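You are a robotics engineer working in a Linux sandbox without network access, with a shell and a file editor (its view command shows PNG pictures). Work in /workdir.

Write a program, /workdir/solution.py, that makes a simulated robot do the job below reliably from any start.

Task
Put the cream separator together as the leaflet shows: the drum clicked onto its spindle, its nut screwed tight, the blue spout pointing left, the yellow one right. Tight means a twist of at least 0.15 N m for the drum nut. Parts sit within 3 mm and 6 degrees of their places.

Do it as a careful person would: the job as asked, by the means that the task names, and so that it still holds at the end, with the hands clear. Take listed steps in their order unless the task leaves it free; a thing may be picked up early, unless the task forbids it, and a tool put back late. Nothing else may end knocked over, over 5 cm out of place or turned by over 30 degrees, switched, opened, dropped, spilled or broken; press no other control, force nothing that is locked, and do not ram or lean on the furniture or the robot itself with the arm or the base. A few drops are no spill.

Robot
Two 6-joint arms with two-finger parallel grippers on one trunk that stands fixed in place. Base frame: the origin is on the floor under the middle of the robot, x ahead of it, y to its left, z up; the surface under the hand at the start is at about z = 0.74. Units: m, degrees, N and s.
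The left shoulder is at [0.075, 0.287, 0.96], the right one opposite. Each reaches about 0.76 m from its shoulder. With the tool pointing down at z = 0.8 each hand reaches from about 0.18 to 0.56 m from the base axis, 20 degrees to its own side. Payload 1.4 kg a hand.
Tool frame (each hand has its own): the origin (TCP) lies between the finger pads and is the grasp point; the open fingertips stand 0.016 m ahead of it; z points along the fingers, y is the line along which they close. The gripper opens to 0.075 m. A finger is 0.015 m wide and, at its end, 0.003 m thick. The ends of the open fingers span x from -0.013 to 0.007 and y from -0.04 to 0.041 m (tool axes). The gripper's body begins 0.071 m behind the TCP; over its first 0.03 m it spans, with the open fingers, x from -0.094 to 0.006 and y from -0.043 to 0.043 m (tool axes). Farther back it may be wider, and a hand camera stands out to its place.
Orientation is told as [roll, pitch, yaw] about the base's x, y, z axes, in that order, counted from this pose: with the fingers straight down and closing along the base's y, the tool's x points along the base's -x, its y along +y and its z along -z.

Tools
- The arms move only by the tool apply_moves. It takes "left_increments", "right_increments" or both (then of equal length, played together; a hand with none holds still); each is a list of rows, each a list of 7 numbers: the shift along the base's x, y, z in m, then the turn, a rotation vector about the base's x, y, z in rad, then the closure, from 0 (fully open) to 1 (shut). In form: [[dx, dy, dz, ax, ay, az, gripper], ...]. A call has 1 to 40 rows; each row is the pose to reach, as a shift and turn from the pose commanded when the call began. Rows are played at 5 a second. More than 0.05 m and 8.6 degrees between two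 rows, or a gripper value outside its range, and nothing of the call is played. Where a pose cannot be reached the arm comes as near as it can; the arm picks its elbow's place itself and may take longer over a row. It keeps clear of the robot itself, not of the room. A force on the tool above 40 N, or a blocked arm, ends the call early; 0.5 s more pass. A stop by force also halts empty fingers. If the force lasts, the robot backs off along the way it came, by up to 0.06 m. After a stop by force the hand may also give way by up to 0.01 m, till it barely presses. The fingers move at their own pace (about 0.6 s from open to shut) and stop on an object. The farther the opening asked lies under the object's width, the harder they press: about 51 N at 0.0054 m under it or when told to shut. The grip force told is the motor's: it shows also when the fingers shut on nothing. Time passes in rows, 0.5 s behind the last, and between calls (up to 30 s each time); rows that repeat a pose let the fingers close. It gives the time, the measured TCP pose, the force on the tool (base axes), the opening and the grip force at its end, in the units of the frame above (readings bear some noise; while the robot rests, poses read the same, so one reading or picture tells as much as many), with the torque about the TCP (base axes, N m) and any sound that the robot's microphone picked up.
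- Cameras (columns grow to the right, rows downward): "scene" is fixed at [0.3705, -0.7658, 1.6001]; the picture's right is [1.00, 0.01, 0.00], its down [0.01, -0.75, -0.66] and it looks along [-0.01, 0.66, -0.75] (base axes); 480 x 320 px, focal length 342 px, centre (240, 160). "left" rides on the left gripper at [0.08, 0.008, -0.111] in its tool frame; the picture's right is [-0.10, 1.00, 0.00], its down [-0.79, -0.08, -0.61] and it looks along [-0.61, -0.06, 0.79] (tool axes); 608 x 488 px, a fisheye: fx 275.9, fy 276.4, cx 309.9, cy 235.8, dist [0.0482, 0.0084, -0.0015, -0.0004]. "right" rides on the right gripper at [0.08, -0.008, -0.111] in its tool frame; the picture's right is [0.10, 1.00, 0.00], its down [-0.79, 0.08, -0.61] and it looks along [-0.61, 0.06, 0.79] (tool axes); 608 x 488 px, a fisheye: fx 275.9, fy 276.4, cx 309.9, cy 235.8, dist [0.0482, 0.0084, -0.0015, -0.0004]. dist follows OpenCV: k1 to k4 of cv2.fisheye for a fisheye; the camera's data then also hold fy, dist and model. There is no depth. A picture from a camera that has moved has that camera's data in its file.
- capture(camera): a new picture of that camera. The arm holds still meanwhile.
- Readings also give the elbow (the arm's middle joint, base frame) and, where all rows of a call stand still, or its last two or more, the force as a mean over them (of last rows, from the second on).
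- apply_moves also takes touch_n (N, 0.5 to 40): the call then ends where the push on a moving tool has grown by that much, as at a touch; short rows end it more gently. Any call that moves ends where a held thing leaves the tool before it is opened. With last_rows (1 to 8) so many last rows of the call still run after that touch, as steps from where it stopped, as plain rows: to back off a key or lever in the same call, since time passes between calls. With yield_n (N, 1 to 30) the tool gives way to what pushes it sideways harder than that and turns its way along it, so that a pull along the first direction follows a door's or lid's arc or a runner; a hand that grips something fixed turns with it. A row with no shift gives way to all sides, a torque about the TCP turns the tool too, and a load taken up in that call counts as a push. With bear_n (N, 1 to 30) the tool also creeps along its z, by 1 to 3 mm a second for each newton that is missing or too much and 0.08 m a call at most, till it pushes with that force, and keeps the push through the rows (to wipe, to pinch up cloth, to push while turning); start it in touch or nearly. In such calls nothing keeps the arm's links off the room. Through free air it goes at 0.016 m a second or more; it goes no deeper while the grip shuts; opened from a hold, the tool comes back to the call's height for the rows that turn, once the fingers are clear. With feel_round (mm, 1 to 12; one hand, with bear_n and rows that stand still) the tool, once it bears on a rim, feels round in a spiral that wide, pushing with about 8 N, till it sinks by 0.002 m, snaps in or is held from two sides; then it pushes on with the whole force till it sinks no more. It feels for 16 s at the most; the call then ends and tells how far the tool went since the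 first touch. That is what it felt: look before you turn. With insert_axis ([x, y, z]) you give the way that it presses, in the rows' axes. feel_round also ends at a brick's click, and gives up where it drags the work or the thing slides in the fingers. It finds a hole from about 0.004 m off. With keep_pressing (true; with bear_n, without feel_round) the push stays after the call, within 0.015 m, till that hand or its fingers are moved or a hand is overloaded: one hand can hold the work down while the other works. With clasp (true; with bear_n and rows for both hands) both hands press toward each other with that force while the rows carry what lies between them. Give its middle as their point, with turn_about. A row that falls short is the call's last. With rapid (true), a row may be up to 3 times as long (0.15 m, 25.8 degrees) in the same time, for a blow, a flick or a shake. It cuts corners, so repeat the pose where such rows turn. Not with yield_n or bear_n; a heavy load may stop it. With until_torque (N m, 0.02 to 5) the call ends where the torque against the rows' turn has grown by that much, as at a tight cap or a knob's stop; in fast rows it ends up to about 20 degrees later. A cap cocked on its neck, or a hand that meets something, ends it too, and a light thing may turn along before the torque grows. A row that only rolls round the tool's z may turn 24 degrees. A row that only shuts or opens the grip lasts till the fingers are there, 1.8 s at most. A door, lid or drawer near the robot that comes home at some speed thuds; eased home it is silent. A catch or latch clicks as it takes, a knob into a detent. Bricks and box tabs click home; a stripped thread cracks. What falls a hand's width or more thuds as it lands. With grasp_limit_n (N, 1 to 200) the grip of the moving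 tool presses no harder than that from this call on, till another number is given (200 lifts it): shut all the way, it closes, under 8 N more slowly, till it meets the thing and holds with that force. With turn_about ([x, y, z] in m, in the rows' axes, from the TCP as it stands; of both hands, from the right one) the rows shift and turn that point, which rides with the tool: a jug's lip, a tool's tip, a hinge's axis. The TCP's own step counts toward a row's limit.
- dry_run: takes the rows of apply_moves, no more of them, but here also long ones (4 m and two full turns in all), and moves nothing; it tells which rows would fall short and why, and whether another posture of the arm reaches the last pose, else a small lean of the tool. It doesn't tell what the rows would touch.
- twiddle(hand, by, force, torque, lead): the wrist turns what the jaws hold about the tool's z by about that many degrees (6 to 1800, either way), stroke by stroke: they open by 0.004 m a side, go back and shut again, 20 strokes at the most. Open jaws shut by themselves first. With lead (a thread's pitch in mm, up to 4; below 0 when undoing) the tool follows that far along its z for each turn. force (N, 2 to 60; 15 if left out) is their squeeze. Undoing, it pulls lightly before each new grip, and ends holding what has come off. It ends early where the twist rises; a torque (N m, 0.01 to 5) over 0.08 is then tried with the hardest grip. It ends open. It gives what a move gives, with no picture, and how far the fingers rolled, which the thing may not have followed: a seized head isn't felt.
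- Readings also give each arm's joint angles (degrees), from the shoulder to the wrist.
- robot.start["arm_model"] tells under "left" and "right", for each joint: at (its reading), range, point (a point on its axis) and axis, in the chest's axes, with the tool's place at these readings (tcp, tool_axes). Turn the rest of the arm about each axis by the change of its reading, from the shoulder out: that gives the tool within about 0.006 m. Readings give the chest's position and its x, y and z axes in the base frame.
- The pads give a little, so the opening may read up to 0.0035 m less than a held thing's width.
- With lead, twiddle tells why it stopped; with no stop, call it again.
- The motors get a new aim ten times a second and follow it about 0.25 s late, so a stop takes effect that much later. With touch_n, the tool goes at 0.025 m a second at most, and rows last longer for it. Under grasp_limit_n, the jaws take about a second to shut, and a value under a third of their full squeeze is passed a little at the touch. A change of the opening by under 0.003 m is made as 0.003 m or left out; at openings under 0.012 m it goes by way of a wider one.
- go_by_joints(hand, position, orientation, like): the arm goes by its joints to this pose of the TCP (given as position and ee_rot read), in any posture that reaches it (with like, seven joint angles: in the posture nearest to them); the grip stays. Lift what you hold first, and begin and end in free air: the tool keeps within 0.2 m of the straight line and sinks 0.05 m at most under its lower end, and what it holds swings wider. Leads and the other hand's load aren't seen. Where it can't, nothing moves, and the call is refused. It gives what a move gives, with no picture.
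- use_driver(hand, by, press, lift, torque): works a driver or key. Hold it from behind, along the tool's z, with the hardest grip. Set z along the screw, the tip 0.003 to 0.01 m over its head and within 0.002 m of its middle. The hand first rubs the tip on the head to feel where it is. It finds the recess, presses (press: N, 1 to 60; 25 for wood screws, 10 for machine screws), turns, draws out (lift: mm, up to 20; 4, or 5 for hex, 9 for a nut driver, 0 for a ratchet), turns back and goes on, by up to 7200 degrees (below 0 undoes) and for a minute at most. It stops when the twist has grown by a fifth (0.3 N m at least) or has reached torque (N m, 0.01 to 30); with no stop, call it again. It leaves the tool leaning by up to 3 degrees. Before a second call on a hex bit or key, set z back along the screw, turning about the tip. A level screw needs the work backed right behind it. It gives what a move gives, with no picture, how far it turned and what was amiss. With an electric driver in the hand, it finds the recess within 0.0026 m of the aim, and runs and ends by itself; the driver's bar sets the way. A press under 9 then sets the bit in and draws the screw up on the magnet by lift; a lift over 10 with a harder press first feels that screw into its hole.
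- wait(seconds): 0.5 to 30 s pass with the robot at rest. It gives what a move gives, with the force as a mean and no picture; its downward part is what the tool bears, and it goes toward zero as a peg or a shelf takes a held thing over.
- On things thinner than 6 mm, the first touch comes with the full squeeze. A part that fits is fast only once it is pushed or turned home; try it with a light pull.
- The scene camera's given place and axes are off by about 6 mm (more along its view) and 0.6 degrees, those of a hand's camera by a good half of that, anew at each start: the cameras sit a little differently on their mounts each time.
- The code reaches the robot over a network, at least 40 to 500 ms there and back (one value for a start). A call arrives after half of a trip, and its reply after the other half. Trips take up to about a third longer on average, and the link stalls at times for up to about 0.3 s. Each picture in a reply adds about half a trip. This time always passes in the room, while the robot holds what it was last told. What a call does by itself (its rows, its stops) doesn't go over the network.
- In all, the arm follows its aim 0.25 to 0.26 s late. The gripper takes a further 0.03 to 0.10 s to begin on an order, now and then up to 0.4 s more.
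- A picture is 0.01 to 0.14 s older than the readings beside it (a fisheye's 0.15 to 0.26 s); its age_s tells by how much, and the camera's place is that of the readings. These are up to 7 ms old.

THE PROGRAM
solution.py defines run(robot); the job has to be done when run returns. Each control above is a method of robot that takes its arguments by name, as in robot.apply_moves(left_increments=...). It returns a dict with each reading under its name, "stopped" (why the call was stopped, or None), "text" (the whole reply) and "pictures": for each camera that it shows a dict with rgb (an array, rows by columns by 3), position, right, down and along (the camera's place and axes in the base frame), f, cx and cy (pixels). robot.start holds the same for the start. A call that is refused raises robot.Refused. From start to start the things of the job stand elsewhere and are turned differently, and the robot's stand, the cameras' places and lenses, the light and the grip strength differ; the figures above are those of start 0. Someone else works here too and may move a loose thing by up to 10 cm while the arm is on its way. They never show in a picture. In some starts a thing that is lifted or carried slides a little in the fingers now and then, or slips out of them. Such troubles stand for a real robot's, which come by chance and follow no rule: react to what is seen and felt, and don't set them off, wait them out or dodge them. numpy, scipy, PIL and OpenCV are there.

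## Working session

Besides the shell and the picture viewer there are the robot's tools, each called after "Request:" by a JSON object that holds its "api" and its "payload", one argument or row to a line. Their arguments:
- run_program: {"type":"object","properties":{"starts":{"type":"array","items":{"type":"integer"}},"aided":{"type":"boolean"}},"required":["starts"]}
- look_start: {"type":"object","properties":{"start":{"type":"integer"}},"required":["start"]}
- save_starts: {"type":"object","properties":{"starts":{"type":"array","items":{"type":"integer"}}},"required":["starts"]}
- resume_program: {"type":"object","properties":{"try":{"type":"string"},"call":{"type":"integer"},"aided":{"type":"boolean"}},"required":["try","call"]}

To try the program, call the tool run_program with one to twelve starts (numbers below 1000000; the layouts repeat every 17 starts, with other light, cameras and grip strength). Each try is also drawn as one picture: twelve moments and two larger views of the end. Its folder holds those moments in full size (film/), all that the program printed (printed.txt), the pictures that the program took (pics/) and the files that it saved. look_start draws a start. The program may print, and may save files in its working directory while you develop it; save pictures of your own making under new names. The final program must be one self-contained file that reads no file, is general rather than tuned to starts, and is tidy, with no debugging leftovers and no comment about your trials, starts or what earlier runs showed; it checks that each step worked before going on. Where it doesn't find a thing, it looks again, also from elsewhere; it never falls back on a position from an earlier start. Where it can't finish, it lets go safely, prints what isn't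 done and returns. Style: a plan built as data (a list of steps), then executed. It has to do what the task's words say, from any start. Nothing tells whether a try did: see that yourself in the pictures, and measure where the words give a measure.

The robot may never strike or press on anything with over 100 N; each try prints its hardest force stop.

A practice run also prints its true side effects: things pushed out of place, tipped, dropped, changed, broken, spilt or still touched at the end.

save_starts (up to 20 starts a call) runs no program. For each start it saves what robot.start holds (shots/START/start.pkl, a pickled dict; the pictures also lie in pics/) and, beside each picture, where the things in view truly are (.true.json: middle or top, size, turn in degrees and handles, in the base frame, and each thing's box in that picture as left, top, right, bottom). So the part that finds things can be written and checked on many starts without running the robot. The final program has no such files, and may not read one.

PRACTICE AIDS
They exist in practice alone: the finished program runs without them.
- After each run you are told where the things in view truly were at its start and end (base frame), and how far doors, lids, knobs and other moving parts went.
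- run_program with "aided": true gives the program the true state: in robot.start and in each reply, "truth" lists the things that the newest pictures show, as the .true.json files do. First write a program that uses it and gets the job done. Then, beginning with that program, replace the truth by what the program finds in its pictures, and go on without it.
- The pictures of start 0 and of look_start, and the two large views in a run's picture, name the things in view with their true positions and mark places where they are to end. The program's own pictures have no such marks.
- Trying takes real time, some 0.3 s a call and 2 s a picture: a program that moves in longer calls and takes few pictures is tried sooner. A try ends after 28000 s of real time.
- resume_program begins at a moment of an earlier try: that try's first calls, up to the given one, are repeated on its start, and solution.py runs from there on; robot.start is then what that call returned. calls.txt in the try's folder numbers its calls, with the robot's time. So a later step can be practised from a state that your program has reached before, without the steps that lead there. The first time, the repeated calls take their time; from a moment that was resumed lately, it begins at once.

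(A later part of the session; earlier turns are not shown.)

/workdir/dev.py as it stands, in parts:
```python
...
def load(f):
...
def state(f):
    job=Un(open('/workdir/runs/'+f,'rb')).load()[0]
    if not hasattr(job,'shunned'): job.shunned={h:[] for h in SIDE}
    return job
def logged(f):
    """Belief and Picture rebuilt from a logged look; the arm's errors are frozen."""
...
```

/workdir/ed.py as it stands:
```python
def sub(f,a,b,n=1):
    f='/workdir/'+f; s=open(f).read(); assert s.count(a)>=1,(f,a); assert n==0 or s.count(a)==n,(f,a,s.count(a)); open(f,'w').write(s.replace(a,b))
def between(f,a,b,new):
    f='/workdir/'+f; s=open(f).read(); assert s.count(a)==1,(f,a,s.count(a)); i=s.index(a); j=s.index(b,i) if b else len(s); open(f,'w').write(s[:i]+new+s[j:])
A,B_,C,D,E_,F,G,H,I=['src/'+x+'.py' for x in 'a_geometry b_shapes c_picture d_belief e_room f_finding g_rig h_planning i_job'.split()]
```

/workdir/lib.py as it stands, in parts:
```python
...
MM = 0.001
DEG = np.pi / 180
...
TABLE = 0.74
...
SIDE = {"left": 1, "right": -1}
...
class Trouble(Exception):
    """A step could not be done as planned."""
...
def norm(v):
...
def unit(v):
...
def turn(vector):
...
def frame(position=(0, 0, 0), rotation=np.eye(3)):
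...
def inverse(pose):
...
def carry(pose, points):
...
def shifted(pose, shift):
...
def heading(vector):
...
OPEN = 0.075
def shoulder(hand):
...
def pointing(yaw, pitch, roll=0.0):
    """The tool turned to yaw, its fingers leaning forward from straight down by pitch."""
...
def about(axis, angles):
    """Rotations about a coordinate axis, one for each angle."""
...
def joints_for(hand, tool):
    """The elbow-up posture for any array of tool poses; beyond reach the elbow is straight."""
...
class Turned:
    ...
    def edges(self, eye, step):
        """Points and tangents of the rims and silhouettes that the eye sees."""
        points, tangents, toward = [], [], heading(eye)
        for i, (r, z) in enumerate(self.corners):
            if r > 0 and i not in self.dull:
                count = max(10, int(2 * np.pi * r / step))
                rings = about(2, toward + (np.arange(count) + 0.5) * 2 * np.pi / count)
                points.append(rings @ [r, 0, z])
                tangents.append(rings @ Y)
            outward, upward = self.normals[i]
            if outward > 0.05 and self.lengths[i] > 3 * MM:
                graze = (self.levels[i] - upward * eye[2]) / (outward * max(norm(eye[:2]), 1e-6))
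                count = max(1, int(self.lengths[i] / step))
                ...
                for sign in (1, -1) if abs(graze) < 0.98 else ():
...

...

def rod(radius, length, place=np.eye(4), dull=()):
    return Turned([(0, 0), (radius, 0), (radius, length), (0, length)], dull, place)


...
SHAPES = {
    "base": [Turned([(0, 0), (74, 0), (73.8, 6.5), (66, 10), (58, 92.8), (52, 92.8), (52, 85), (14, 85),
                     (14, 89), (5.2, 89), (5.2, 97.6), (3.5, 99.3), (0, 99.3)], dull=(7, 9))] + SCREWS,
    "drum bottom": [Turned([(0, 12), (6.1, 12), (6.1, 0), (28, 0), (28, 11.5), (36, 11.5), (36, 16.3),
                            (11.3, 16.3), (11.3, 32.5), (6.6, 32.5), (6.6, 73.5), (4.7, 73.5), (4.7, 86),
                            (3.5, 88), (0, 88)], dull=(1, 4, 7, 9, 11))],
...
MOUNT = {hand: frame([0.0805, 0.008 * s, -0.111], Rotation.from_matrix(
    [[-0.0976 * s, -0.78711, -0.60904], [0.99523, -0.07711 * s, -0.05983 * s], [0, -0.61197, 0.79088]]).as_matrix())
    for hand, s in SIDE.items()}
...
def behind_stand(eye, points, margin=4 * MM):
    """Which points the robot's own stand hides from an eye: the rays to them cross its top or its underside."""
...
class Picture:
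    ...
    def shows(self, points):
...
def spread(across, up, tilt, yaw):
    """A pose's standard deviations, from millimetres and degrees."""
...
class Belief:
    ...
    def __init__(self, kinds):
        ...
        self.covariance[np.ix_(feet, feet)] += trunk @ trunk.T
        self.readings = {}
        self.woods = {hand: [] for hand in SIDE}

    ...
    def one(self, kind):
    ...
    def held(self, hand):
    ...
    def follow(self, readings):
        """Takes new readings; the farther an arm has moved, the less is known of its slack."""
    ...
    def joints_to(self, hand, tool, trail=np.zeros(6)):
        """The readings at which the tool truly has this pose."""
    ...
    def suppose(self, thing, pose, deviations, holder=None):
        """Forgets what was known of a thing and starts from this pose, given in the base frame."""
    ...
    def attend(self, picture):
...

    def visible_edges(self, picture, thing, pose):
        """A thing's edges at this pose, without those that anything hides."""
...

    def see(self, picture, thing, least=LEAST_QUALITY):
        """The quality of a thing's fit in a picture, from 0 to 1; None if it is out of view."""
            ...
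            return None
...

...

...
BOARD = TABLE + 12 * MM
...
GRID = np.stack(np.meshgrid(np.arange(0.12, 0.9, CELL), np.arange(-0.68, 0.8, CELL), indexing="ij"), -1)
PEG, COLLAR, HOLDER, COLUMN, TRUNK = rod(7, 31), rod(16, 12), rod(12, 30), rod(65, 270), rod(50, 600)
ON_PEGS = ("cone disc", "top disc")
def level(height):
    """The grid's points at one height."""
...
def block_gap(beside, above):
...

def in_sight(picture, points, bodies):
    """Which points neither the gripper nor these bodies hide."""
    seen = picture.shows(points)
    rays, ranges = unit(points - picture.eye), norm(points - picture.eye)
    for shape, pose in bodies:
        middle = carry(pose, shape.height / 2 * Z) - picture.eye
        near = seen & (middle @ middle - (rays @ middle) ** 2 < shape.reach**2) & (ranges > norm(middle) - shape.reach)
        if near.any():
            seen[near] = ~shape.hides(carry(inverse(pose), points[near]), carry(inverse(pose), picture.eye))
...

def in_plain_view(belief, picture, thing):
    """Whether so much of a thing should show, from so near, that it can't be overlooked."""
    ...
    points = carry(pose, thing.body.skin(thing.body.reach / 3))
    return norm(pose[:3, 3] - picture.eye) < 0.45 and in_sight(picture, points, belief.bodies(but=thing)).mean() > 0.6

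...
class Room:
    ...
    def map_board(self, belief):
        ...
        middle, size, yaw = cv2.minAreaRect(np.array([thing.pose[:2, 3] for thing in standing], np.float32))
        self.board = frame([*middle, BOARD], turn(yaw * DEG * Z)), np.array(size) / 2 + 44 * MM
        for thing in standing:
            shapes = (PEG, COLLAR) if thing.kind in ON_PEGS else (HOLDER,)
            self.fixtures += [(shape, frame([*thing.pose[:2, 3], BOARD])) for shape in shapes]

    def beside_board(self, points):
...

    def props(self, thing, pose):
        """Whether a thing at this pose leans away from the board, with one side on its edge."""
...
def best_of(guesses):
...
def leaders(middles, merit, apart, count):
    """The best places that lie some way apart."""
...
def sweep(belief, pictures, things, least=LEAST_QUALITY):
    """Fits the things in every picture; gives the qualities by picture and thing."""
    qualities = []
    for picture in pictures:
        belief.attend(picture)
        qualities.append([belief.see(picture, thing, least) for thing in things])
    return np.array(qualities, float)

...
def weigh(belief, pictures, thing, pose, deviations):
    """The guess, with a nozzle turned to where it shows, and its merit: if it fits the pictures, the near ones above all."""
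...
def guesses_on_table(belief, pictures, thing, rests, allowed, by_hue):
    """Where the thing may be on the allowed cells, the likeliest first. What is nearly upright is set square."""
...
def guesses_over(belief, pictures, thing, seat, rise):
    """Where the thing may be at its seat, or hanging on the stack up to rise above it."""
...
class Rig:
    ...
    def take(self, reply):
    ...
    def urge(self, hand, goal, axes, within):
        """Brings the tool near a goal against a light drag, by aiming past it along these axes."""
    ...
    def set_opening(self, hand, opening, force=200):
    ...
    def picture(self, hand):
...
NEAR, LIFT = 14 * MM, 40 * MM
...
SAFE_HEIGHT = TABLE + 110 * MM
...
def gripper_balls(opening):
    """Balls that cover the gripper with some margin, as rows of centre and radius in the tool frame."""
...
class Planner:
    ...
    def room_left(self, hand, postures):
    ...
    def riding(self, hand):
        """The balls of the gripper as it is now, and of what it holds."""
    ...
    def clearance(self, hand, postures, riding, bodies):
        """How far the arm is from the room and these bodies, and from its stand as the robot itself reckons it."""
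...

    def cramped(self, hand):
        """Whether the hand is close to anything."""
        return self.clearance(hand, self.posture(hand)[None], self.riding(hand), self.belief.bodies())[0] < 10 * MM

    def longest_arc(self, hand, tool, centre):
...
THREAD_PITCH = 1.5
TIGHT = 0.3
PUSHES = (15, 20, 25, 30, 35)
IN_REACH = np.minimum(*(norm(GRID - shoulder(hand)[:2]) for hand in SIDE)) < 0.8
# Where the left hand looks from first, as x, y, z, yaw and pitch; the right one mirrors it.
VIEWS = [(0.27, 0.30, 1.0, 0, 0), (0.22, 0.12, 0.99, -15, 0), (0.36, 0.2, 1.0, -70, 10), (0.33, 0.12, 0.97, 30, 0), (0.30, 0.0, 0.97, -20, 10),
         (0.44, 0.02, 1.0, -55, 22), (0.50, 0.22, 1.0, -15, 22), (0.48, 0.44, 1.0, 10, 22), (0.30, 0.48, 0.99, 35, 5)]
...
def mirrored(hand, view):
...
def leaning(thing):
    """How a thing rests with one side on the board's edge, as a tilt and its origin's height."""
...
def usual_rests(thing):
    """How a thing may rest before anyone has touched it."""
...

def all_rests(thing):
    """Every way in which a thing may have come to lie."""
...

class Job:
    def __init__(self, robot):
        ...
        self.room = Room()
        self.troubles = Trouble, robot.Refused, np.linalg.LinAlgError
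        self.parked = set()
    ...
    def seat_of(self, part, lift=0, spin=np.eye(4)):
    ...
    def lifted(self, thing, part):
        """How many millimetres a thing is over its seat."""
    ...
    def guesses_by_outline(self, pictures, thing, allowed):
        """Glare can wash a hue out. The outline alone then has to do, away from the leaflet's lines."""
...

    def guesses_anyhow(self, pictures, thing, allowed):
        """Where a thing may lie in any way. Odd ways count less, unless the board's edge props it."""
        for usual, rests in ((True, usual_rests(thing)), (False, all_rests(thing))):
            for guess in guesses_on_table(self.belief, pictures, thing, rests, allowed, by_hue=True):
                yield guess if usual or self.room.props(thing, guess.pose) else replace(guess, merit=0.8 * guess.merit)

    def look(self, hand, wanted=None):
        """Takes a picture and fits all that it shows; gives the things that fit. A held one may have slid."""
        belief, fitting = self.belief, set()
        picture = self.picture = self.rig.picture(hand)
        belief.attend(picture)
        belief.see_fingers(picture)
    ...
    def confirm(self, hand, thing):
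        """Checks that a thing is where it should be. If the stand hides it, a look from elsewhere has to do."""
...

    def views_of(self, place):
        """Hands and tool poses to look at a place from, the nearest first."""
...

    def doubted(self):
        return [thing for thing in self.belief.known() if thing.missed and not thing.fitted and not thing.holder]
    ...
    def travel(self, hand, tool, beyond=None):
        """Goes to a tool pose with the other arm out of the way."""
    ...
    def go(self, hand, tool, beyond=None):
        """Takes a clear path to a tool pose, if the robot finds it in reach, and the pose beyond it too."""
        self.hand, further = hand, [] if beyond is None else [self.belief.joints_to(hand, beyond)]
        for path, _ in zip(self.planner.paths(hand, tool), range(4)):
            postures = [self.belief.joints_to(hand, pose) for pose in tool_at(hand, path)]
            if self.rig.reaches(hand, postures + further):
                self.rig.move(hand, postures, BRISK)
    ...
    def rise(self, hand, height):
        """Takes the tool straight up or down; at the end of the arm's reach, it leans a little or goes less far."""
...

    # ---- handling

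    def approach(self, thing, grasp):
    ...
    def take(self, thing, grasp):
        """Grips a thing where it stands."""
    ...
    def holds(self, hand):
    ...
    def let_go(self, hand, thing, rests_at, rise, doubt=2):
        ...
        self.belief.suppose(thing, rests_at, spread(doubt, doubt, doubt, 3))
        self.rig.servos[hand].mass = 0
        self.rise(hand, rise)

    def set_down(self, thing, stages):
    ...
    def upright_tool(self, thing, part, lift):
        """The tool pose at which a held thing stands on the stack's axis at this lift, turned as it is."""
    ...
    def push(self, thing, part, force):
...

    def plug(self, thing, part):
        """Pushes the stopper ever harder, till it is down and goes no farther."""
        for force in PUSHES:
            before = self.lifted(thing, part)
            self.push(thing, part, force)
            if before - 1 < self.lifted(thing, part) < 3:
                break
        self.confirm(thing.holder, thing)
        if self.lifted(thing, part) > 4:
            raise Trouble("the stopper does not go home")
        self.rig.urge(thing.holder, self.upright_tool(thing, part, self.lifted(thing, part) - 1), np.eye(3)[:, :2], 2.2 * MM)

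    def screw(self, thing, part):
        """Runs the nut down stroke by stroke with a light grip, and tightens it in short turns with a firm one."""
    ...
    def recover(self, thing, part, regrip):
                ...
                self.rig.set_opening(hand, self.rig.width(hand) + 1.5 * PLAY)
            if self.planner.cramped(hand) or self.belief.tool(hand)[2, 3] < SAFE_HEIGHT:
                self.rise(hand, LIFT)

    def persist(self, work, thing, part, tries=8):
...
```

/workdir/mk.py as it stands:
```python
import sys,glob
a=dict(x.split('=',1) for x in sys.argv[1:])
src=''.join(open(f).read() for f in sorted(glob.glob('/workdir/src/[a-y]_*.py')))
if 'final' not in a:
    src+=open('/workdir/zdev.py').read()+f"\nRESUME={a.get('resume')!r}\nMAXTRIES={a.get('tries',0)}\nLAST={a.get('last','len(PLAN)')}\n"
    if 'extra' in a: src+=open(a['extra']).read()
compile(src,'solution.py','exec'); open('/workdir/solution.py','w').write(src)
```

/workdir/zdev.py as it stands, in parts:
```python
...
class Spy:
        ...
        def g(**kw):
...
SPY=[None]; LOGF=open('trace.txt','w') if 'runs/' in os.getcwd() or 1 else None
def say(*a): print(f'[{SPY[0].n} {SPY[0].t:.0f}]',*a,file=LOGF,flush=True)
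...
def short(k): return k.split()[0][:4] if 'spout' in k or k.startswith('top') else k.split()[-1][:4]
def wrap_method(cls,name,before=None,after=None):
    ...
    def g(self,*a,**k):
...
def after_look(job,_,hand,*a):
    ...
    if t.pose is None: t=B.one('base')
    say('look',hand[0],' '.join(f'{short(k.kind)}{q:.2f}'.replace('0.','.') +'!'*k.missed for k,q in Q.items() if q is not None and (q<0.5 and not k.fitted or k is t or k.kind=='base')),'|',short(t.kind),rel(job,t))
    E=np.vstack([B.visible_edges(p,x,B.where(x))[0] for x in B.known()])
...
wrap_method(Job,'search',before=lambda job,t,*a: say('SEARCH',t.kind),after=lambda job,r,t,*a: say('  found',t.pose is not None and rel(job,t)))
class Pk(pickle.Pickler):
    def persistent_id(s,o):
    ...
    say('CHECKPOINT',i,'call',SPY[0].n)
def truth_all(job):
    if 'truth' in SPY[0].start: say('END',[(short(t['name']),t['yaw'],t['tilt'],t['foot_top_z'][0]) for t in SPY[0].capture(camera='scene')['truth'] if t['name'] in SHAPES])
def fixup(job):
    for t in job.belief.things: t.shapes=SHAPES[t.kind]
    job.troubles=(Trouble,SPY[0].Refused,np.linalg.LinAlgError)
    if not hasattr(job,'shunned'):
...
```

```bash
cd /workdir; export OMP_NUM_THREADS=1 OPENBLAS_NUM_THREADS=1; rm -rf src_bak4; cp -r src src_bak4; cat > e4.py <<'E'
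from ed import *
# ---- shapes
sub(B_,'points, tangents, toward = [], [], heading(eye)','points, tangents, toward = [np.zeros((0, 3))], [np.zeros((0, 3))], heading(eye)')
sub(B_,'''def rod(radius''','''class Slab:
    """A flat box that stands on its origin."""

    def __init__(self, half, height):
        self.bounds = np.array([[*-half, 0], [*half, height]])
        self.height, self.reach = height, norm(np.r_[half, height / 2])

    def hides(self, points, eye):
        shares = (self.bounds[:, None] - points) / (eye - points + 1e-12)
        return shares.max(0).min(1) > np.maximum(shares.min(0).max(1), 0)


def hidden_by(bodies, eye, points):
    """Which points these bodies, each a shape and its pose, hide from an eye."""
    hidden, rays, ranges = np.zeros(len(points), bool), unit(points - eye), norm(points - eye)
    for shape, pose in bodies:
        middle = carry(pose, shape.height / 2 * Z) - eye
        near = ~hidden & (middle @ middle - (rays @ middle) ** 2 < shape.reach**2) & (ranges > norm(middle) - shape.reach)
        if near.any():
            hidden[near] = shape.hides(carry(inverse(pose), points[near]), carry(inverse(pose), eye))
    return hidden


def rod(radius''')
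between(E_,'def in_sight(','def in_plain_view','''def in_sight(picture, points, bodies):
    """Which points neither the gripper nor these bodies hide."""
    seen = picture.shows(points)
    seen[seen] = ~hidden_by(bodies, picture.eye, points[seen])
    return seen


''')
sub(E_,'''    return norm(pose[:3, 3] - picture.eye) < 0.45 and in_sight(picture, points, belief.bodies(but=thing)).mean() > 0.6''',
'''    return norm(pose[:3, 3] - picture.eye) < 0.45 and in_sight(picture, points, belief.screens(thing)).mean() > 0.6''')
sub(E_,'''        self.board = frame([*middle, BOARD], turn(yaw * DEG * Z)), np.array(size) / 2 + 44 * MM
        for thing in standing:
            shapes = (PEG, COLLAR) if thing.kind in ON_PEGS else (HOLDER,)
            self.fixtures += [(shape, frame([*thing.pose[:2, 3], BOARD])) for shape in shapes]
''','''        pose, half = self.board = frame([*middle, TABLE], turn(yaw * DEG * Z)), np.array(size) / 2 + 44 * MM
        pegs = [(shape, frame([*thing.pose[:2, 3], BOARD])) for thing in standing
                for shape in ((PEG, COLLAR) if thing.kind in ON_PEGS else (HOLDER,))]
        self.fixtures += pegs
        belief.scenery = pegs + [(Slab(half, BOARD - TABLE - MM), pose)]
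''')
between(D,'    def visible_edges(','    def see(self','''    def screens(self, thing):
        """All that may hide a thing."""
        return self.bodies(but=thing) + self.scenery

    def visible_edges(self, picture, thing, pose):
        """A thing's edges at this pose, without those that anything hides."""
        step = 3.5 * norm(carry(pose, thing.middle) - picture.eye) / picture.focal[0]
        own, rest, all_points, all_tangents = thing.bodies(pose), self.screens(thing), [], []
        for i, (shape, place) in enumerate(own):
            points, tangents = shape.edges(carry(inverse(place), picture.eye), step)
            points, tangents = carry(place, points), tangents @ place[:3, :3].T
            seen = in_sight(picture, points, own[:i] + own[i + 1:] + rest)
            all_points.append(points[seen])
            all_tangents.append(tangents[seen])
        return np.vstack(all_points), np.vstack(all_tangents)

''')
sub(D,'''        self.readings = {}
''','''        self.readings, self.scenery = {}, []
''')
# ---- planning
sub(H,'''    def cramped(self, hand):
        """Whether the hand is close to anything."""
        return self.clearance(hand, self.posture(hand)[None], self.riding(hand), self.belief.bodies())[0] < 10 * MM
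''','''    def freeing_rise(self, hand):
        """How far the hand had best rise to get clear of what is close under it or its load."""
        tool, heights = self.belief.tool(hand), np.arange(13) * 5 * MM
        postures = joints_for(hand, np.array([shifted(tool, height * Z) for height in heights]))
        clear = self.clearance(hand, postures, self.riding(hand), self.belief.bodies(but=self.belief.held(hand)))
        count = np.cumprod(clear > min(clear[0] - 2 * MM, 4 * MM)).sum()
        return heights[np.argmax((np.minimum(clear, 16 * MM) - 0.12 * heights)[:count])]

    def viewpoints(self, thing, place):
        """A few hands and tool poses that show a place well, each from another side."""
        views, merits, bodies = [], [], self.belief.bodies()
        marks = place + about(2, np.arange(9) * 40 * DEG) @ X * np.resize([5, 15, 60], 9)[:, None] * MM
        for hand, aside, pitch, distance in product(SIDE, range(-75, 76, 25), (-15, 5, 25), (0.15, 0.2, 0.26)):
            rotation = pointing(heading(place - shoulder(hand)) + aside * DEG, pitch * DEG)
            tool = frame(place - rotation @ [0.01, 0, distance], rotation)
            eye, posture = carry(tool, MOUNT[hand][:3, 3]), joints_for(hand, tool[None])
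            if self.room_left(hand, posture)[0] > 8 * DEG and tool[2, 3] > SAFE_HEIGHT:
                if self.clearance(hand, posture, gripper_balls(OPEN), bodies)[0] > 30 * MM:
                    hidden = behind_stand(eye, marks) | hidden_by(self.belief.screens(thing), eye, marks)
                    views.append((hand, tool, eye))
                    merits.append(-hidden.mean() - 2 * distance - 0.001 * abs(aside) - 0.1 * (posture[0, 2] < 50 * DEG))
        return [views[i][:2] for i in leaders(np.array([eye for *_, eye in views]), np.array(merits), 0.08, 3)]
''')
# ---- job
sub(I,'self.troubles = Trouble, robot.Refused, np.linalg.LinAlgError','self.troubles = Trouble, robot.Refused, ValueError')
between(I,'    def guesses_anyhow(','    def look(','''    def guesses_anyhow(self, pictures, thing, allowed):
        """Where a thing may lie in any way. Odd ways count less, unless the board's edge props it."""
        beside = self.room.beside_board(level(TABLE)).reshape(allowed.shape)
        ways = [(usual_rests(thing), allowed), ([leaning(thing)], (beside > -10 * MM) & (beside < thing.body.radius + 10 * MM)),
                (rests_on(thing, TABLE), beside > 0), (rests_on(thing, BOARD), beside < 0)]
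        for odd, (rests, cells) in enumerate(ways):
            for guess in guesses_on_table(self.belief, pictures, thing, rests, allowed & cells, by_hue=True):
                if not self.room.buries(thing, guess.pose):
                    yield replace(guess, merit=0.8 * guess.merit) if odd and not self.room.props(thing, guess.pose) else guess

''')
between(I,'def all_rests(','class Job','''def rests_on(thing, floor):
    """Every way in which a thing may lie on a flat top."""
    return [(tilt, floor + height) for tilt, height in thing.body.rests()]


''')
sub(E_,'''    def props(self''','''    def buries(self, thing, pose):
        """Whether a thing at this pose would be sunk into the board."""
        skin = carry(pose, thing.body.skin(8 * MM))
        return block_gap(self.beside_board(skin), skin[:, 2] - BOARD).min() < -8 * MM

    def props(self''')
between(I,'    def views_of(','    def doubted(','''    def wide_views(self, place):
        """The survey's views that are free now, as hands and tool poses, those nearest to a place first."""
        views, planner = [], self.planner
        for hand, view in product(SIDE, VIEWS):
            for tool in (shifted(mirrored(hand, view), height * Z) for height in (0, 0.07)):
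                posture = joints_for(hand, tool[None])
                clear = planner.clearance(hand, posture, gripper_balls(OPEN), self.belief.bodies())[0]
                if clear > 25 * MM and planner.room_left(hand, posture)[0] > 3 * DEG:
                    views.append((hand, tool))
                    break
        return sorted(views, key=lambda view: norm(place - carry(view[1], np.array([-0.03, 0, 0.22]))))

    def photograph(self, views):
        """Pictures from those of these views that the arms can get to."""
        pictures = []
        for hand, tool in sorted(views, key=lambda view: view[0] != self.hand):
            with suppress(Trouble):
                self.travel(hand, tool)
                self.rig.set_opening(hand, OPEN)
                self.look(hand)
                pictures.append(self.picture)
        return pictures

    def examine(self, thing, guess):
        """Weighs a guess anew, in pictures taken from close by. Meanwhile the arms keep clear of it."""
        thing.pose = guess.pose
        views = self.planner.viewpoints(thing, carry(guess.pose, thing.middle))
        thing.pose = None
        pictures = self.photograph(views)
        return pictures, best_of(weigh(self.belief, pictures, thing, guess.pose, guess.deviations) if pictures else ())

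    def search(self, thing, part=None):
        """Looks for a thing round where it was last, then on the whole table; with its part given, on the stack too."""
        belief, pictures, refuted, last = self.belief, [], [], thing.pose
        place = belief.one("base").pose[:3, 3] if last is None else carry(last, thing.middle)
        near, wide = self.planner.viewpoints(thing, place), self.wide_views(place)
        thing.pose = None
        for views, within in ((near, 0.15), (wide[:4], 0.3), (wide[4:], 2)):
            pictures += self.photograph(views)
            allowed = (self.room.to_edge > 0) & IN_REACH & (norm(GRID - place[:2]) < within)
            guesses = list(self.guesses_anyhow(pictures, thing, allowed))
            if last is not None and not self.room.buries(thing, last):
                guesses += weigh(belief, pictures, thing, last, spread(3, 2, 4, 4))
            if part and norm((place - self.seat_of(part)[:3, 3])[:2]) < within - 0.08:
                guesses += guesses_over(belief, pictures, thing, self.seat_of(part), part.clear * MM)
            guesses = sorted(guesses or self.guesses_by_outline(pictures, thing, allowed), key=lambda guess: -guess.merit)
            for guess in guesses[:4]:
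                middle, telling = carry(guess.pose, thing.middle), pictures
                if any(norm(middle - wrong) < 10 * MM for wrong in refuted):
                    continue
                if guess.merit < SURE and (norm(middle - place) > 30 * MM or views is not near):
                    telling, guess = self.examine(thing, guess)
                if guess:
                    belief.suppose(thing, guess.pose, guess.deviations)
                    sweep(belief, telling, [thing])
                    self.rig.take(self.rig.reply)
                    thing.missed, thing.faint = False, norm(carry(thing.pose, thing.middle) - place) < 4 * MM
                    return
                refuted.append(middle)
            self.rig.take(self.rig.reply)

''')
sub(I,'TIGHT = 0.3\n','TIGHT = 0.3\nSURE = 0.55\n')
sub(I,'''        self.hand, further = hand, [] if beyond is None else [self.belief.joints_to(hand, beyond)]
''','''        self.hand, further = hand, [] if beyond is None else [self.belief.joints_to(hand, beyond)]
        if height := self.planner.freeing_rise(hand):
            self.rise(hand, height)
''')
sub(I,'''            if self.planner.cramped(hand) or self.belief.tool(hand)[2, 3] < SAFE_HEIGHT:
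                self.rise(hand, LIFT)
''','''            if self.belief.tool(hand)[2, 3] < SAFE_HEIGHT:
                self.rise(hand, LIFT)
''')
E
python3 e4.py; grep -n "sounds" src/*.py
```

```text
src/g_rig.py:75:    sounds = ""
src/g_rig.py:91:        self.sounds += "".join(line for line in reply["text"].splitlines() if line.startswith("heard"))
src/i_job.py:449:        rig.sounds = ""
src/i_job.py:494:        if "snap" not in self.rig.sounds and angle_between(self.belief.tool(thing.holder)[:3, 2], -Z) > 32 * DEG:
src/i_job.py:499:            if "snap" not in self.rig.sounds:
src/i_job.py:501:        if "snap" not in self.rig.sounds:
```

```bash
cd /workdir; export OMP_NUM_THREADS=1 OPENBLAS_NUM_THREADS=1; cat > e5.py <<'E'
from ed import *
sub(F,'''    qualities = []
    for picture in pictures:
        belief.attend(picture)
        qualities.append([belief.see(picture, thing, least) for thing in things])
''','''    qualities, readings = [], belief.readings
    for picture in pictures:
        belief.attend(picture)
        qualities.append([belief.see(picture, thing, least) for thing in things])
    belief.follow(readings)
''')
sub(I,'''                    self.rig.take(self.rig.reply)
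''','')
sub(I,'''                refuted.append(middle)
            self.rig.take(self.rig.reply)
''','''                refuted.append(middle)
''')
between(I,'    def examine(','    def search(','''    def examine(self, thing, guess):
        """Weighs a guess anew in pictures taken from close by; gives those and the guess, if it holds."""
        pictures = self.photograph(self.planner.viewpoints(thing, carry(guess.pose, thing.middle)))
        return pictures, best_of(weigh(self.belief, pictures, thing, guess.pose, guess.deviations) if pictures else ())

''')
sub(I,'''        near, wide = self.planner.viewpoints(thing, place), self.wide_views(place)
''','''        near, wide = self.planner.viewpoints(thing, place), self.wide_views(place)
''')
sub(I,'''        if height := self.planner.freeing_rise(hand):
            self.rise(hand, height)
''','''        self.get_clear(hand)
''')
sub(I,'''    # ---- handling
''','''    def get_clear(self, hand, least=0):
        if height := max(least, self.planner.freeing_rise(hand)):
            self.rise(hand, height)

    # ---- handling
''')
sub(I,'''        self.rig.servos[hand].mass = 0
        self.rise(hand, rise)
''','''        self.rig.servos[hand].mass = 0
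        self.get_clear(hand, rise)
''')
sub(I,'''            if self.belief.tool(hand)[2, 3] < SAFE_HEIGHT:
                self.rise(hand, LIFT)
''','''            self.get_clear(hand, LIFT * (self.belief.tool(hand)[2, 3] < SAFE_HEIGHT))
''')
between(I,'    def plug(','    def screw(','''    def plug(self, thing, part):
        """Pushes the stopper ever harder, till it is down."""
        for force in PUSHES:
            self.push(thing, part, force)
            if self.lifted(thing, part) < 3.5:
                self.confirm(thing.holder, thing)
                if self.lifted(thing, part) < 1.5:
                    break
        if self.lifted(thing, part) > 2.5:
            raise Trouble("the stopper does not go home")
        self.rig.urge(thing.holder, self.upright_tool(thing, part, self.lifted(thing, part) - 1), np.eye(3)[:, :2], 2.2 * MM)

''')
E
python3 e5.py; grep -h -E "push|look.*\| stop" runs/050_start{34,36,38,41,42,44,48}/trace.txt runs/048_start{18,20,22,23,28,32,33}/trace.txt | grep -A1 -E "push (15|2|3)" | cut -c1-170 | grep -v "^--" | awk '{print}' | tail -75; grep -h END runs/050_start{34,36,38,41,42,44,48}/trace.txt | grep -o "('stop'[^)]*)"
```

```text
[96 238]   push 20 [ 0.6 -0.6 89.8] tilt[-0.3 -0. ] yaw-8
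[97 242]   push 25 [-0.1 -0.1 88.7] tilt[-0.1  0.1] yaw-8
[610 1298] look r stop.65 | stop [  83.9 -356.    11.7] tilt[-0.3  0.2] yaw-0
[625 1328]   push 15 [  1.4   1.6 223.7] tilt[-0.6 -0.3] yaw40
[626 1332]   push 20 [  1.5   1.4 223.6] tilt[-0.5 -0.3] yaw40
[627 1336]   push 25 [  0.9   1.9 217.2] tilt[0.1 0.2] yaw40
[628 1341]   push 30 [  1.6   1.4 213. ] tilt[0.  0.1] yaw40
[636 1353] look r stop.77 | stop [ -0.    1.4 213. ] tilt[-0.1  0. ] yaw40
[643 1367]   push 15 [ -0.3   1.7 212.9] tilt[-0.   0.1] yaw40
[644 1367] look r stop.85 | stop [ -2.1   0.4 213. ] tilt[0.9 0.9] yaw40
[96 241]   push 20 [ 0.6  1.4 89.9] tilt[-0.1 -0.3] yaw170
[557 1212] look r stop.50 | stop [  36.6 -392.    11.7] tilt[-0.1  0.3] yaw-1
[576 1247]   push 15 [  1.6   1.5 223.8] tilt[-0.5 -0.6] yaw60
[577 1251]   push 20 [  2.3   0.9 223.9] tilt[-0.3 -0.3] yaw60
[578 1256]   push 25 [  2.    0.7 215.2] tilt[0.4 0.5] yaw60
[579 1260]   push 30 [  0.9   1.7 213.1] tilt[0.1 0.1] yaw60
[580 1266]   push 35 [  2.1   0.3 213.2] tilt[0. 0.] yaw60
[581 1266] look r stop.77 | stop [  2.2   1.5 213.1] tilt[-0.1 -0.4] yaw60
[96 233]   push 20 [-0.3 -0.3 88.7] tilt[-0.1  0.2] yaw-100
[565 1196] look r stop.63 | stop [  70.5 -418.1   11.6] tilt[-0.2  0.1] yaw-0
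[581 1227]   push 15 [ -0.9  -0.2 217.2] tilt[0.1 0.2] yaw60
[582 1231]   push 20 [ -2.    0.1 213.5] tilt[ 0. -0.] yaw60
[583 1235]   push 25 [ -1.5  -0.1 213.4] tilt[ 0. -0.] yaw60
[584 1235] look r stop.79 | stop [ -0.7  -0.2 213.7] tilt[0.1 0.3] yaw60
[61 154]   push 20 [-0.3  0.5 92. ] tilt[-0.   0.1] yaw10
[62 159]   push 25 [-0.6 -0.8 90.9] tilt[0.  0.1] yaw10
[612 1250] look r stop.66 | stop [  89.3 -397.3   10.8] tilt[-0.  -0.1] yaw0
[627 1280]   push 15 [  2.1   2.5 223.2] tilt[-0.5 -0.6] yaw40
[628 1284]   push 20 [  2.1   2.4 220.6] tilt[-0.4 -0.4] yaw40
[629 1288]   push 25 [  1.9   2.3 212.5] tilt[0.1 0.1] yaw40
[630 1293]   push 30 [  1.7   2.5 212.4] tilt[-0. -0.] yaw40
[631 1293] look r stop.84 | stop [  1.5   2.3 212.2] tilt[-0.1 -0.2] yaw40
[92 224]   push 20 [ 0.3 -0.1 90. ] tilt[-0.1  0.1] yaw11
[93 228]   push 25 [-0.3 -0.4 88.7] tilt[0. 0.] yaw11
[568 1185] look r stop.63 | stop [  56.9 -388.8   10.9] tilt[-0.2  0.1] yaw-0
[583 1216]   push 15 [ -0.3   0.7 223.7] tilt[-0.6 -0.6] yaw50
[584 1219]   push 20 [ -0.5   1.2 223.7] tilt[-0.4 -0.4] yaw50
[585 1224]   push 25 [  0.3  -1.  213. ] tilt[0.5 0.5] yaw50
[586 1228]   push 30 [ -0.4  -0.6 212.8] tilt[ 0. -0.] yaw50
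[587 1228] look r stop.78 | stop [ -0.7  -0.6 212.8] tilt[0.3 0.2] yaw50
[78 204]   push 20 [-0.7  0.6 89.9] tilt[-0.2  0.1] yaw-20
[79 209]   push 25 [-1.   1.4 88.5] tilt[-0.2  0.1] yaw-20
[538 1185] look r stop.60 | stop [  59.7 -420.5   10.5] tilt[-0.1 -0.1] yaw-0
[556 1220]   push 15 [  1.    1.4 223.5] tilt[-0.5 -0.5] yaw60
[557 1224]   push 20 [  0.7   1.7 223.5] tilt[-0.5 -0.5] yaw60
[558 1228]   push 25 [  2.2   0.1 215.2] tilt[0.3 0.2] yaw60
[559 1233]   push 30 [  0.6   1.4 212.9] tilt[0.1 0. ] yaw60
[560 1239]   push 35 [  0.4   1.8 212.7] tilt[0.2 0.2] yaw60
[561 1239] look r stop.83 | stop [  0.7   1.  212.4] tilt[0.2 0.2] yaw60
[61 153]   push 20 [-0.8  0.1 89.7] tilt[ 0.1 -0.2] yaw-0
[544 1089] look r stop.60 | stop [  65.5 -432.9   10.8] tilt[-0.1 -0. ] yaw-0
[558 1116]   push 15 [  1.2   3.4 223.3] tilt[-0.4 -0.6] yaw50
[559 1120]   push 20 [  0.6   4.  221.2] tilt[-0.2 -0.2] yaw50
[560 1124]   push 25 [ -0.2   3.9 213. ] tilt[0.4 0.4] yaw50
[561 1129]   push 30 [  0.3   3.2 212.5] tilt[0.  0.1] yaw50
[562 1129] look r stop.80 | stop [  0.3   2.8 212.6] tilt[0.2 0.1] yaw50
[78 211]   push 20 [-0.  -0.5 89.4] tilt[0.1 0.2] yaw130
[523 1180] look r stop.58 | stop [ 130.  -397.1   10.6] tilt[-0.2  0.1] yaw-0
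[546 1225]   push 15 [  1.4   2.1 223.8] tilt[-0.7 -0.4] yaw50
[547 1229]   push 20 [  1.7   1.3 215.7] tilt[0.3 0.4] yaw50
[548 1233]   push 25 [  1.1   1.7 213.1] tilt[-0.2 -0. ] yaw50
[549 1238]   push 30 [  1.9   0.7 213.1] tilt[-0.2 -0.1] yaw50
[550 1238] look r stop.79 | stop [  1.    0.8 212.9] tilt[0.1 0.1] yaw50
[96 256]   push 20 [-0.6 -1.1 90.1] tilt[-0.2  0. ] yaw180
[97 261]   push 25 [-0.4 -0.1 88.8] tilt[-0.1 -0. ] yaw180
[573 1282] look r stop.58 | stop [  94.  -387.5   10.5] tilt[ 0.  -0.2] yaw-0
[587 1314]   push 15 [  0.4   1.6 221.5] tilt[-0.5 -0.4] yaw50
[588 1317]   push 20 [ -0.2   0.3 213.1] tilt[0.3 0.4] yaw50
[589 1322]   push 25 [ -0.1   0.7 212.9] tilt[0.1 0.1] yaw50
[590 1322] look r stop.77 | stop [ -0.4   0.7 213.1] tilt[0.4 0.3] yaw50
[90 244]   push 20 [ 0.4  0.7 89.3] tilt[-0.2 -0.1] yaw80
[626 1316] look r base.83 stop.73 | stop [  60.7 -386.8   10.9] tilt[-0.2  0.1] yaw0
[643 1346]   push 15 [  0.9   0.9 213. ] tilt[0.  0.2] yaw40
[644 1350]   push 20 [  2.    0.  212.6] tilt[-0.1 -0.1] yaw40
[645 1350] look r stop.81 | stop [  1.1   0.3 212.9] tilt[0.  0.1] yaw40
('stop', -60.0, 0, 0.953)
('stop', -20.0, 0, 0.953)
('stop', -37.0, 1, 0.953)
('stop', -11.0, 0, 0.953)
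('stop', -44.0, 1, 0.953)
('stop', -24.0, 1, 0.953)
('stop', -27.0, 1, 0.953)
```

```bash
cd /workdir; for r in runs/050_start{34,36,38,41,42,44,48} runs/048_start{18,20,22,23,28,32,33}; do echo $r $(grep -h survey $r/trace.txt | cut -c1-60); grep -h "TRUTH" $r/trace.txt | grep -E "chamber|milk|stopper" | tail -4 | grep -o "('[a-z ]*', \[[^]]*\]" | tr '\n' ' '; echo; done; ls runs/050_start48 | grep -v look | tr '\n' ' '; tail -5 runs/050_start48/calls.txt | cut -c1-300
```

```text
runs/050_start34 [41 92] survey [404.5 81. 739.9] []
('float chamber', [0.404, 0.08, 0.933] ('milk float', [0.403, 0.08, 0.932] ('milk tank', [0.405, 0.08, 0.995] ('tank stopper', [0.405, 0.08, 1.015] 
runs/050_start36 [41 94] survey [354.1 32.4 739.8] []
('float chamber', [0.355, 0.03, 0.933] ('milk float', [0.353, 0.03, 0.932] ('milk tank', [0.356, 0.031, 0.995] ('tank stopper', [0.355, 0.029, 1.015] 
runs/050_start38 [41 90] survey [404.8 30.4 739.9] []
('float chamber', [0.404, 0.03, 0.933] ('milk float', [0.405, 0.032, 0.932] ('milk tank', [0.405, 0.031, 0.995] ('tank stopper', [0.406, 0.031, 1.015] 
runs/050_start41 [41 93] survey [354.8 80.4 739.9] []
('float chamber', [0.356, 0.081, 0.933] ('milk float', [0.355, 0.082, 0.932] ('milk tank', [0.353, 0.08, 0.995] ('tank stopper', [0.353, 0.08, 1.015] 
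runs/050_start42 [41 94] survey [505. -21.1 739.9] []
('float chamber', [0.505, -0.02, 0.933] ('milk float', [0.504, -0.021, 0.932] ('milk tank', [0.505, -0.019, 0.995] ('tank stopper', [0.504, -0.019, 1.015] 
runs/050_start44 [41 94] survey [354.4 27.8 740. ] []
('float chamber', [0.355, 0.029, 0.933] ('milk float', [0.356, 0.029, 0.932] ('milk tank', [0.356, 0.03, 0.995] ('tank stopper', [0.355, 0.029, 1.015] 
runs/050_start48 [41 91] survey [354.4 27.4 739.9] []
('float chamber', [0.354, 0.03, 0.933] ('milk float', [0.353, 0.03, 0.932] ('milk tank', [0.354, 0.031, 0.995] ('tank stopper', [0.353, 0.03, 1.015] 
runs/048_start18 [41 91] survey [454.8 81.6 739.9] []
('float chamber', [0.455, 0.079, 0.933] ('milk float', [0.454, 0.081, 0.932] ('milk tank', [0.455, 0.08, 0.995] ('tank stopper', [0.452, 0.077, 1.015] 
runs/048_start20 [41 92] survey [405.2 31.9 739.9] []
('float chamber', [0.405, 0.03, 0.933] ('milk float', [0.404, 0.029, 0.932] ('milk tank', [0.404, 0.029, 0.995] ('tank stopper', [0.405, 0.03, 1.015] 
runs/048_start22 [41 96] survey [404.6 -20. 739.9] []
('float chamber', [0.405, -0.02, 0.933] ('milk float', [0.404, -0.02, 0.932] ('milk tank', [0.405, -0.02, 0.995] ('tank stopper', [0.405, -0.02, 1.015] 
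runs/048_start23 [41 91] survey [404.7 30.7 739.9] []
('float chamber', [0.405, 0.03, 0.933] ('milk float', [0.403, 0.031, 0.932] ('milk tank', [0.405, 0.032, 0.995] ('tank stopper', [0.406, 0.032, 1.015] 
runs/048_start28 [41 98] survey [354.6 -17.7 740. ] []
('float chamber', [0.355, -0.02, 0.933] ('milk float', [0.353, -0.021, 0.932] ('milk tank', [0.355, -0.019, 0.995] ('tank stopper', [0.356, -0.018, 1.015] 
runs/048_start32 [41 99] survey [405.3 28.2 740. ] []
('float chamber', [0.405, 0.029, 0.933] ('milk float', [0.402, 0.031, 0.932] ('milk tank', [0.404, 0.031, 0.995] ('tank stopper', [0.404, 0.031, 1.015] 
runs/048_start33 [41 91] survey [404.4 131.7 739.9] []
('float chamber', [0.405, 0.131, 0.933] ('milk float', [0.403, 0.131, 0.932] ('milk tank', [0.405, 0.129, 0.995] ('tank stopper', [0.405, 0.129, 1.015] 
calls.txt film film.png pics printed.txt servo.txt solution.py state00.pkl state01.pkl state02.pkl state03.pkl state04.pkl state05.pkl state06.pkl state07.pkl state08.pkl state09.pkl state10.pkl state11.pkl state12.pkl state13.pkl state14.pkl state15.pkl state16.pkl state17.pkl state18.pkl state19.pkl state20.pkl state21.pkl state22.pkl state23.pkl state24.pkl survey.pkl trace.txt 603 1270.7 s capture
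604 1271.0 s capture
605 1271.3 s dry_run
606 1278.4 s apply_moves
607 1278.5 s capture
```

```bash
cd /workdir; export OMP_NUM_THREADS=1 OPENBLAS_NUM_THREADS=1; cat > e6.py <<'E'
from ed import *
sub(I,'''        self.rig.urge(thing.holder, self.upright_tool(thing, part, self.lifted(thing, part) - 1), np.eye(3)[:, :2], 2.2 * MM)
''','''        centred = self.upright_tool(thing, replace(part, on="base"), self.lifted(thing, part) - 1)
        self.rig.urge(thing.holder, centred, np.eye(3)[:, :2], 1.8 * MM)
''')
SC='''    if not hasattr(job.belief,'scenery'): job.belief.scenery=job.room.fixtures[3:]+[(Slab(job.room.board[1],0.011),frame([*job.room.board[0][:2,3],TABLE],job.room.board[0][:3,:3]))]
'''
sub('zdev.py',"def fixup(job):\n","def fixup(job):\n"+SC)
sub('zdev.py',"np.linalg.LinAlgError)","ValueError)")
sub('dev.py',"    return job\n",SC+"    return job\n")
sub('zdev.py',"""k is t or k.kind=='base')),'|',""","""k is t or k.kind=='base')),' '.join(f'<{short(k.kind)}{q or 0:.2f}>' for k,q in Q.items() if k.fitted and k.kind!='base' and (q or 0)<0.5 and in_plain_view(B,p,k)),'|',""")
sub('zdev.py',"""[(short(t['name']),t['yaw'],t['tilt'],t['foot_top_z'][0]) for t in SPY[0].capture(camera='scene')['truth'] if t['name'] in SHAPES])""",
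"""[(short(t['name']),*off(job,t),int(t['yaw']),t['tilt'],t['foot_top_z'][0]) for t in SPY[0].capture(camera='scene')['truth'] if t['name'] in SHAPES])""")
sub('zdev.py',"def truth_all(job):","""def off(job,t):
    b=job.belief.one('base').pose[:2,3]; b=np.round((b-[0.005,0.03])/0.05)*0.05+[0.005,0.03]
    c=np.array(t['centre'][:2])-b-('spout' in t['name'])*0.039*np.array([np.cos(t['yaw']*DEG),np.sin(t['yaw']*DEG)])
    return [int(round(x*1000)) for x in c]
def truth_all(job):""")
sub('zdev.py',"class Pk(","""wrap_method(Job,'examine',after=lambda job,r,t,g: say('  examined',f'{g.merit:.2f}',g.pose[:3,3]*1000,g.pose[:3,2]/DEG,'->',r[1] and round(r[1].merit,2)))
_any=Job.guesses_anyhow
def _any2(job,P,t,a):
    L=sorted(_any(job,P,t,a),key=lambda g:-g.merit)
    say('  guesses',len(P),' ; '.join(f'{g.merit:.2f} {g.pose[:3,3]*1000} {np.arccos(g.pose[2,2])/DEG:.0f}' for g in L[:5])); return L
Job.guesses_anyhow=_any2
class Pk(""")
E
python3 e6.py; cat > x_nut.py <<'E'
def before(job):
    t=job.belief.one('drum nut'); job.search(t); say('NUT',t.pose[:3,3]*1000,t.pose[:3,2]/DEG)
    keep=t.pose
    for d in ([-0.09,0.04,0],[0.05,0.08,0],[-0.2,0.15,0]):
        t.pose=frame([*(keep[:3,3]+d)[:2],TABLE]); job.search(t)
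        if t.pose is not None: say('NUT',t.pose[:3,3]*1000,t.pose[:3,2]/DEG)
        else: t.pose=keep
    return 5
E
python3 mk.py resume=050_start46/state05.pkl extra=x_nut.py last=10
```

```text
(no output)
```

Request:
{"api": "resume_program", "payload": {
  "try": "050_start46",
  "call": 203,
  "aided": true
}}

```text
start 46: the program crashed; ended at 597 s after 44 calls; force stops 0; side effects: none; picture: runs/052_start46/film.png
truly, at the start (base frame, m): cone disc middle [0.206, -0.158, 0.771], turned -92.0 degrees; cone disc middle [0.203, -0.246, 0.771], turned -92.0 degrees; cone disc middle [0.2, -0.334, 0.771], turned -92.0 degrees; cone disc middle [0.294, -0.161, 0.771], turned -92.0 degrees; cone disc middle [0.291, -0.249, 0.771], turned -92.0 degrees; cone disc middle [0.288, -0.337, 0.771], turned -92.0 degrees; top disc middle [0.382, -0.164, 0.777], turned -92.0 degrees; drum hood middle [0.576, 0.139, 0.769], turned 73.0 degrees; skim spout middle [0.238, 0.39, 0.765], turned 97.0 degrees; cream spout middle [0.418, 0.237, 0.765], turned 86.0 degrees; float chamber middle [0.314, 0.601, 0.758], turned -83.0 degrees; milk float middle [0.422, -0.007, 0.748], turned 75.0 degrees; milk tank middle [0.624, 0.337, 0.79], turned 49.0 degrees; tank stopper middle [0.376, -0.34, 0.813], turned -92.0 degrees; drum bottom middle [0.236, 0.104, 0.762], turned 123.0 degrees; drum nut middle [0.427, -0.347, 0.753], turned 88.0 degrees
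truly, at the end (base frame, m): cone disc middle [0.355, 0.079, 0.856], turned -171.0 degrees; cone disc middle [0.355, 0.08, 0.86], turned -170.0 degrees; cone disc middle [0.355, 0.081, 0.863], turned -172.0 degrees; cone disc middle [0.355, 0.08, 0.867], turned -102.0 degrees; cone disc middle [0.291, -0.249, 0.771], turned -92.0 degrees; cone disc middle [0.288, -0.337, 0.771], turned -92.0 degrees; top disc middle [0.382, -0.164, 0.777], turned -92.0 degrees; drum hood middle [0.576, 0.139, 0.769], turned 73.0 degrees; skim spout middle [0.238, 0.39, 0.765], turned 97.0 degrees; cream spout middle [0.418, 0.237, 0.765], turned 86.0 degrees; float chamber middle [0.314, 0.601, 0.758], turned -83.0 degrees; milk float middle [0.422, -0.007, 0.748], turned 75.0 degrees; milk tank middle [0.624, 0.337, 0.79], turned 49.0 degrees; tank stopper middle [0.376, -0.34, 0.813], turned -92.0 degrees; drum bottom middle [0.355, 0.08, 0.873], turned 43.0 degrees; drum nut middle [0.427, -0.347, 0.753], turned 88.0 degrees
Traceback (most recent call last):
  File "solution.py", line 2562, in run
    if 'before' in globals(): first=before(job)
                                    ~~~~~~^^^^^
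  File "solution.py", line 2577, in before
    t.pose=frame([*(keep[:3,3]+d)[:2],TABLE]); job.search(t)
                                               ~~~~~~~~~~^^^
  File "solution.py", line 2467, in g
    r=f(self,*a,**k)
  File "solution.py", line 2013, in search
    guesses = sorted(guesses or self.guesses_by_outline(pictures, thing, allowed), key=lambda guess: -guess.merit)
                                ~~~~~~~~~~~~~~~~~~~~~~~^^^^^^^^^^^^^^^^^^^^^^^^^^
  File "solution.py", line 1928, in guesses_by_outline
    return list(guesses_on_table(self.belief, pictures, thing, usual_rests(thing), allowed, by_hue=False))
  File "solution.py", line 1153, in guesses_on_table
    yield from weigh(belief, pictures, thing, pose, spread(3, 2, 4, 4))
  File "solution.py", line 1139, in weigh
    qualities = sweep(belief, pictures, [thing], np.inf)[:, 0]
                ~~~~~~~~~~~~~~~~~~~~~~~~~~~~~~~~~~~~~~~~^^^^^^
IndexError: too many indices for array: array is 1-dimensional, but 2 were indexed
```

```bash
cd /workdir; cat runs/052_start46/trace.txt | cut -c1-260; grep -n "def search" -A34 src/i_job.py
```

```text
[203 509] SEARCH drum nut
[207 519] look r stop.45  | base [0. 0. 0.] tilt[ 0. -0.] yaw-0
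[211 527] look r   | base [0. 0. 0.] tilt[ 0. -0.] yaw-0
[215 535] look r base.62 tank.42  | base [0. 0. 0.] tilt[ 0. -0.] yaw-0
[215 535]   guesses 3 0.56 [ 425.2 -349.9  751.2] 26 ; 0.43 [ 404.8 -215.2  760.5] 76 ; 0.35 [ 429.9 -350.9  741.6] 7 ; 0.32 [ 428.8 -252.3  769.9] 102
[215 535]   found [  69.2 -428.1    7.6] tilt[30.2 -0.6] yaw9
[215 535] NUT [ 424.5 -350.   748. ] [30.2 -0.5 48.7]
[215 535] SEARCH drum nut
[219 542] look r base.66 tank.48 crea.47  | base [0. 0. 0.] tilt[ 0. -0.] yaw-0
[223 550] look r   | base [0. 0. 0.] tilt[ 0. -0.] yaw-0
[223 550]   guesses 2 0.33 [ 431.4 -349.3  746.2] 25
[227 558] look r   | base [0. 0. 0.] tilt[ 0. -0.] yaw-0
[231 567] look r   | base [0. 0. 0.] tilt[ 0. -0.] yaw-0
[235 574] look r base.61 tank.40  | base [0. 0. 0.] tilt[ 0. -0.] yaw-0
[235 574]   examined 0.33 [ 431.4 -349.3  746.2] [-24.3   0.4  51.9] -> 0.43
[235 574]   found [  80.3 -428.8    4.2] tilt[-27.    1.3] yaw0
[235 574] NUT [ 435.3 -350.6  744.6] [-27.    1.4  50.5]
[235 574] SEARCH drum nut
[239 581] look r base.62  | base [0. 0. 0.] tilt[ 0. -0.] yaw-0
[243 588] look r base.54 tank.46 crea.43  | base [0. 0. 0.] tilt[ 0. -0.] yaw-0
[247 596] look r   | base [0. 0. 0.] tilt[ 0. -0.] yaw-0
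[247 596]   guesses 3 0.64 [ 426.4 -348.7  746. ] 26 ; 0.43 [ 405.4 -313.   768.9] 88 ; 0.34 [ 427.7 -349.8  756.5] 169
[247 596]   found [  70.2 -427.3    6.6] tilt[28.2 -2.6] yaw2
[247 596] NUT [ 425.3 -349.1  747. ] [28.2 -2.5 49.8]
[247 596] SEARCH drum nut
[247 596]   guesses 0 
243:    def search(self, thing, part=None):
244-        """Looks for a thing round where it was last, then on the whole table; with its part given, on the stack too."""
245-        belief, pictures, refuted, last = self.belief, [], [], thing.pose
246-        place = belief.one("base").pose[:3, 3] if last is None else carry(last, thing.middle)
247-        near, wide = self.planner.viewpoints(thing, place), self.wide_views(place)
248-        thing.pose = None
249-        for views, within in ((near, 0.15), (wide[:4], 0.3), (wide[4:], 2)):
250-            pictures += self.photograph(views)
251-            allowed = (self.room.to_edge > 0) & IN_REACH & (norm(GRID - place[:2]) < within)
252-            guesses = list(self.guesses_anyhow(pictures, thing, allowed))
253-            if last is not None and not self.room.buries(thing, last):
254-                guesses += weigh(belief, pictures, thing, last, spread(3, 2, 4, 4))
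255-            if part and norm((place - self.seat_of(part)[:3, 3])[:2]) < within - 0.08:
256-                guesses += guesses_over(belief, pictures, thing, self.seat_of(part), part.clear * MM)
257-            guesses = sorted(guesses or self.guesses_by_outline(pictures, thing, allowed), key=lambda guess: -guess.merit)
258-            for guess in guesses[:4]:
259-                middle, telling = carry(guess.pose, thing.middle), pictures
260-                if any(norm(middle - wrong) < 10 * MM for wrong in refuted):
261-                    continue
262-                if guess.merit < SURE and (norm(middle - place) > 30 * MM or views is not near):
263-                    telling, guess = self.examine(thing, guess)
264-                if guess:
265-                    belief.suppose(thing, guess.pose, guess.deviations)
266-                    sweep(belief, telling, [thing])
267-                    thing.missed, thing.faint = False, norm(carry(thing.pose, thing.middle) - place) < 4 * MM
268-                    return
269-                refuted.append(middle)
270-
271-    def doubted(self):
272-        return [thing for thing in self.belief.known() if thing.missed and not thing.fitted and not thing.holder]
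273-
274-    def find_lost(self, thing, part):
275-        """Looks for all that has gone from its place; this thing has to be found."""
276-        for other in self.doubted() + [thing] * (thing.pose is None):
277-            self.search(other, part if other is thing else None)
```

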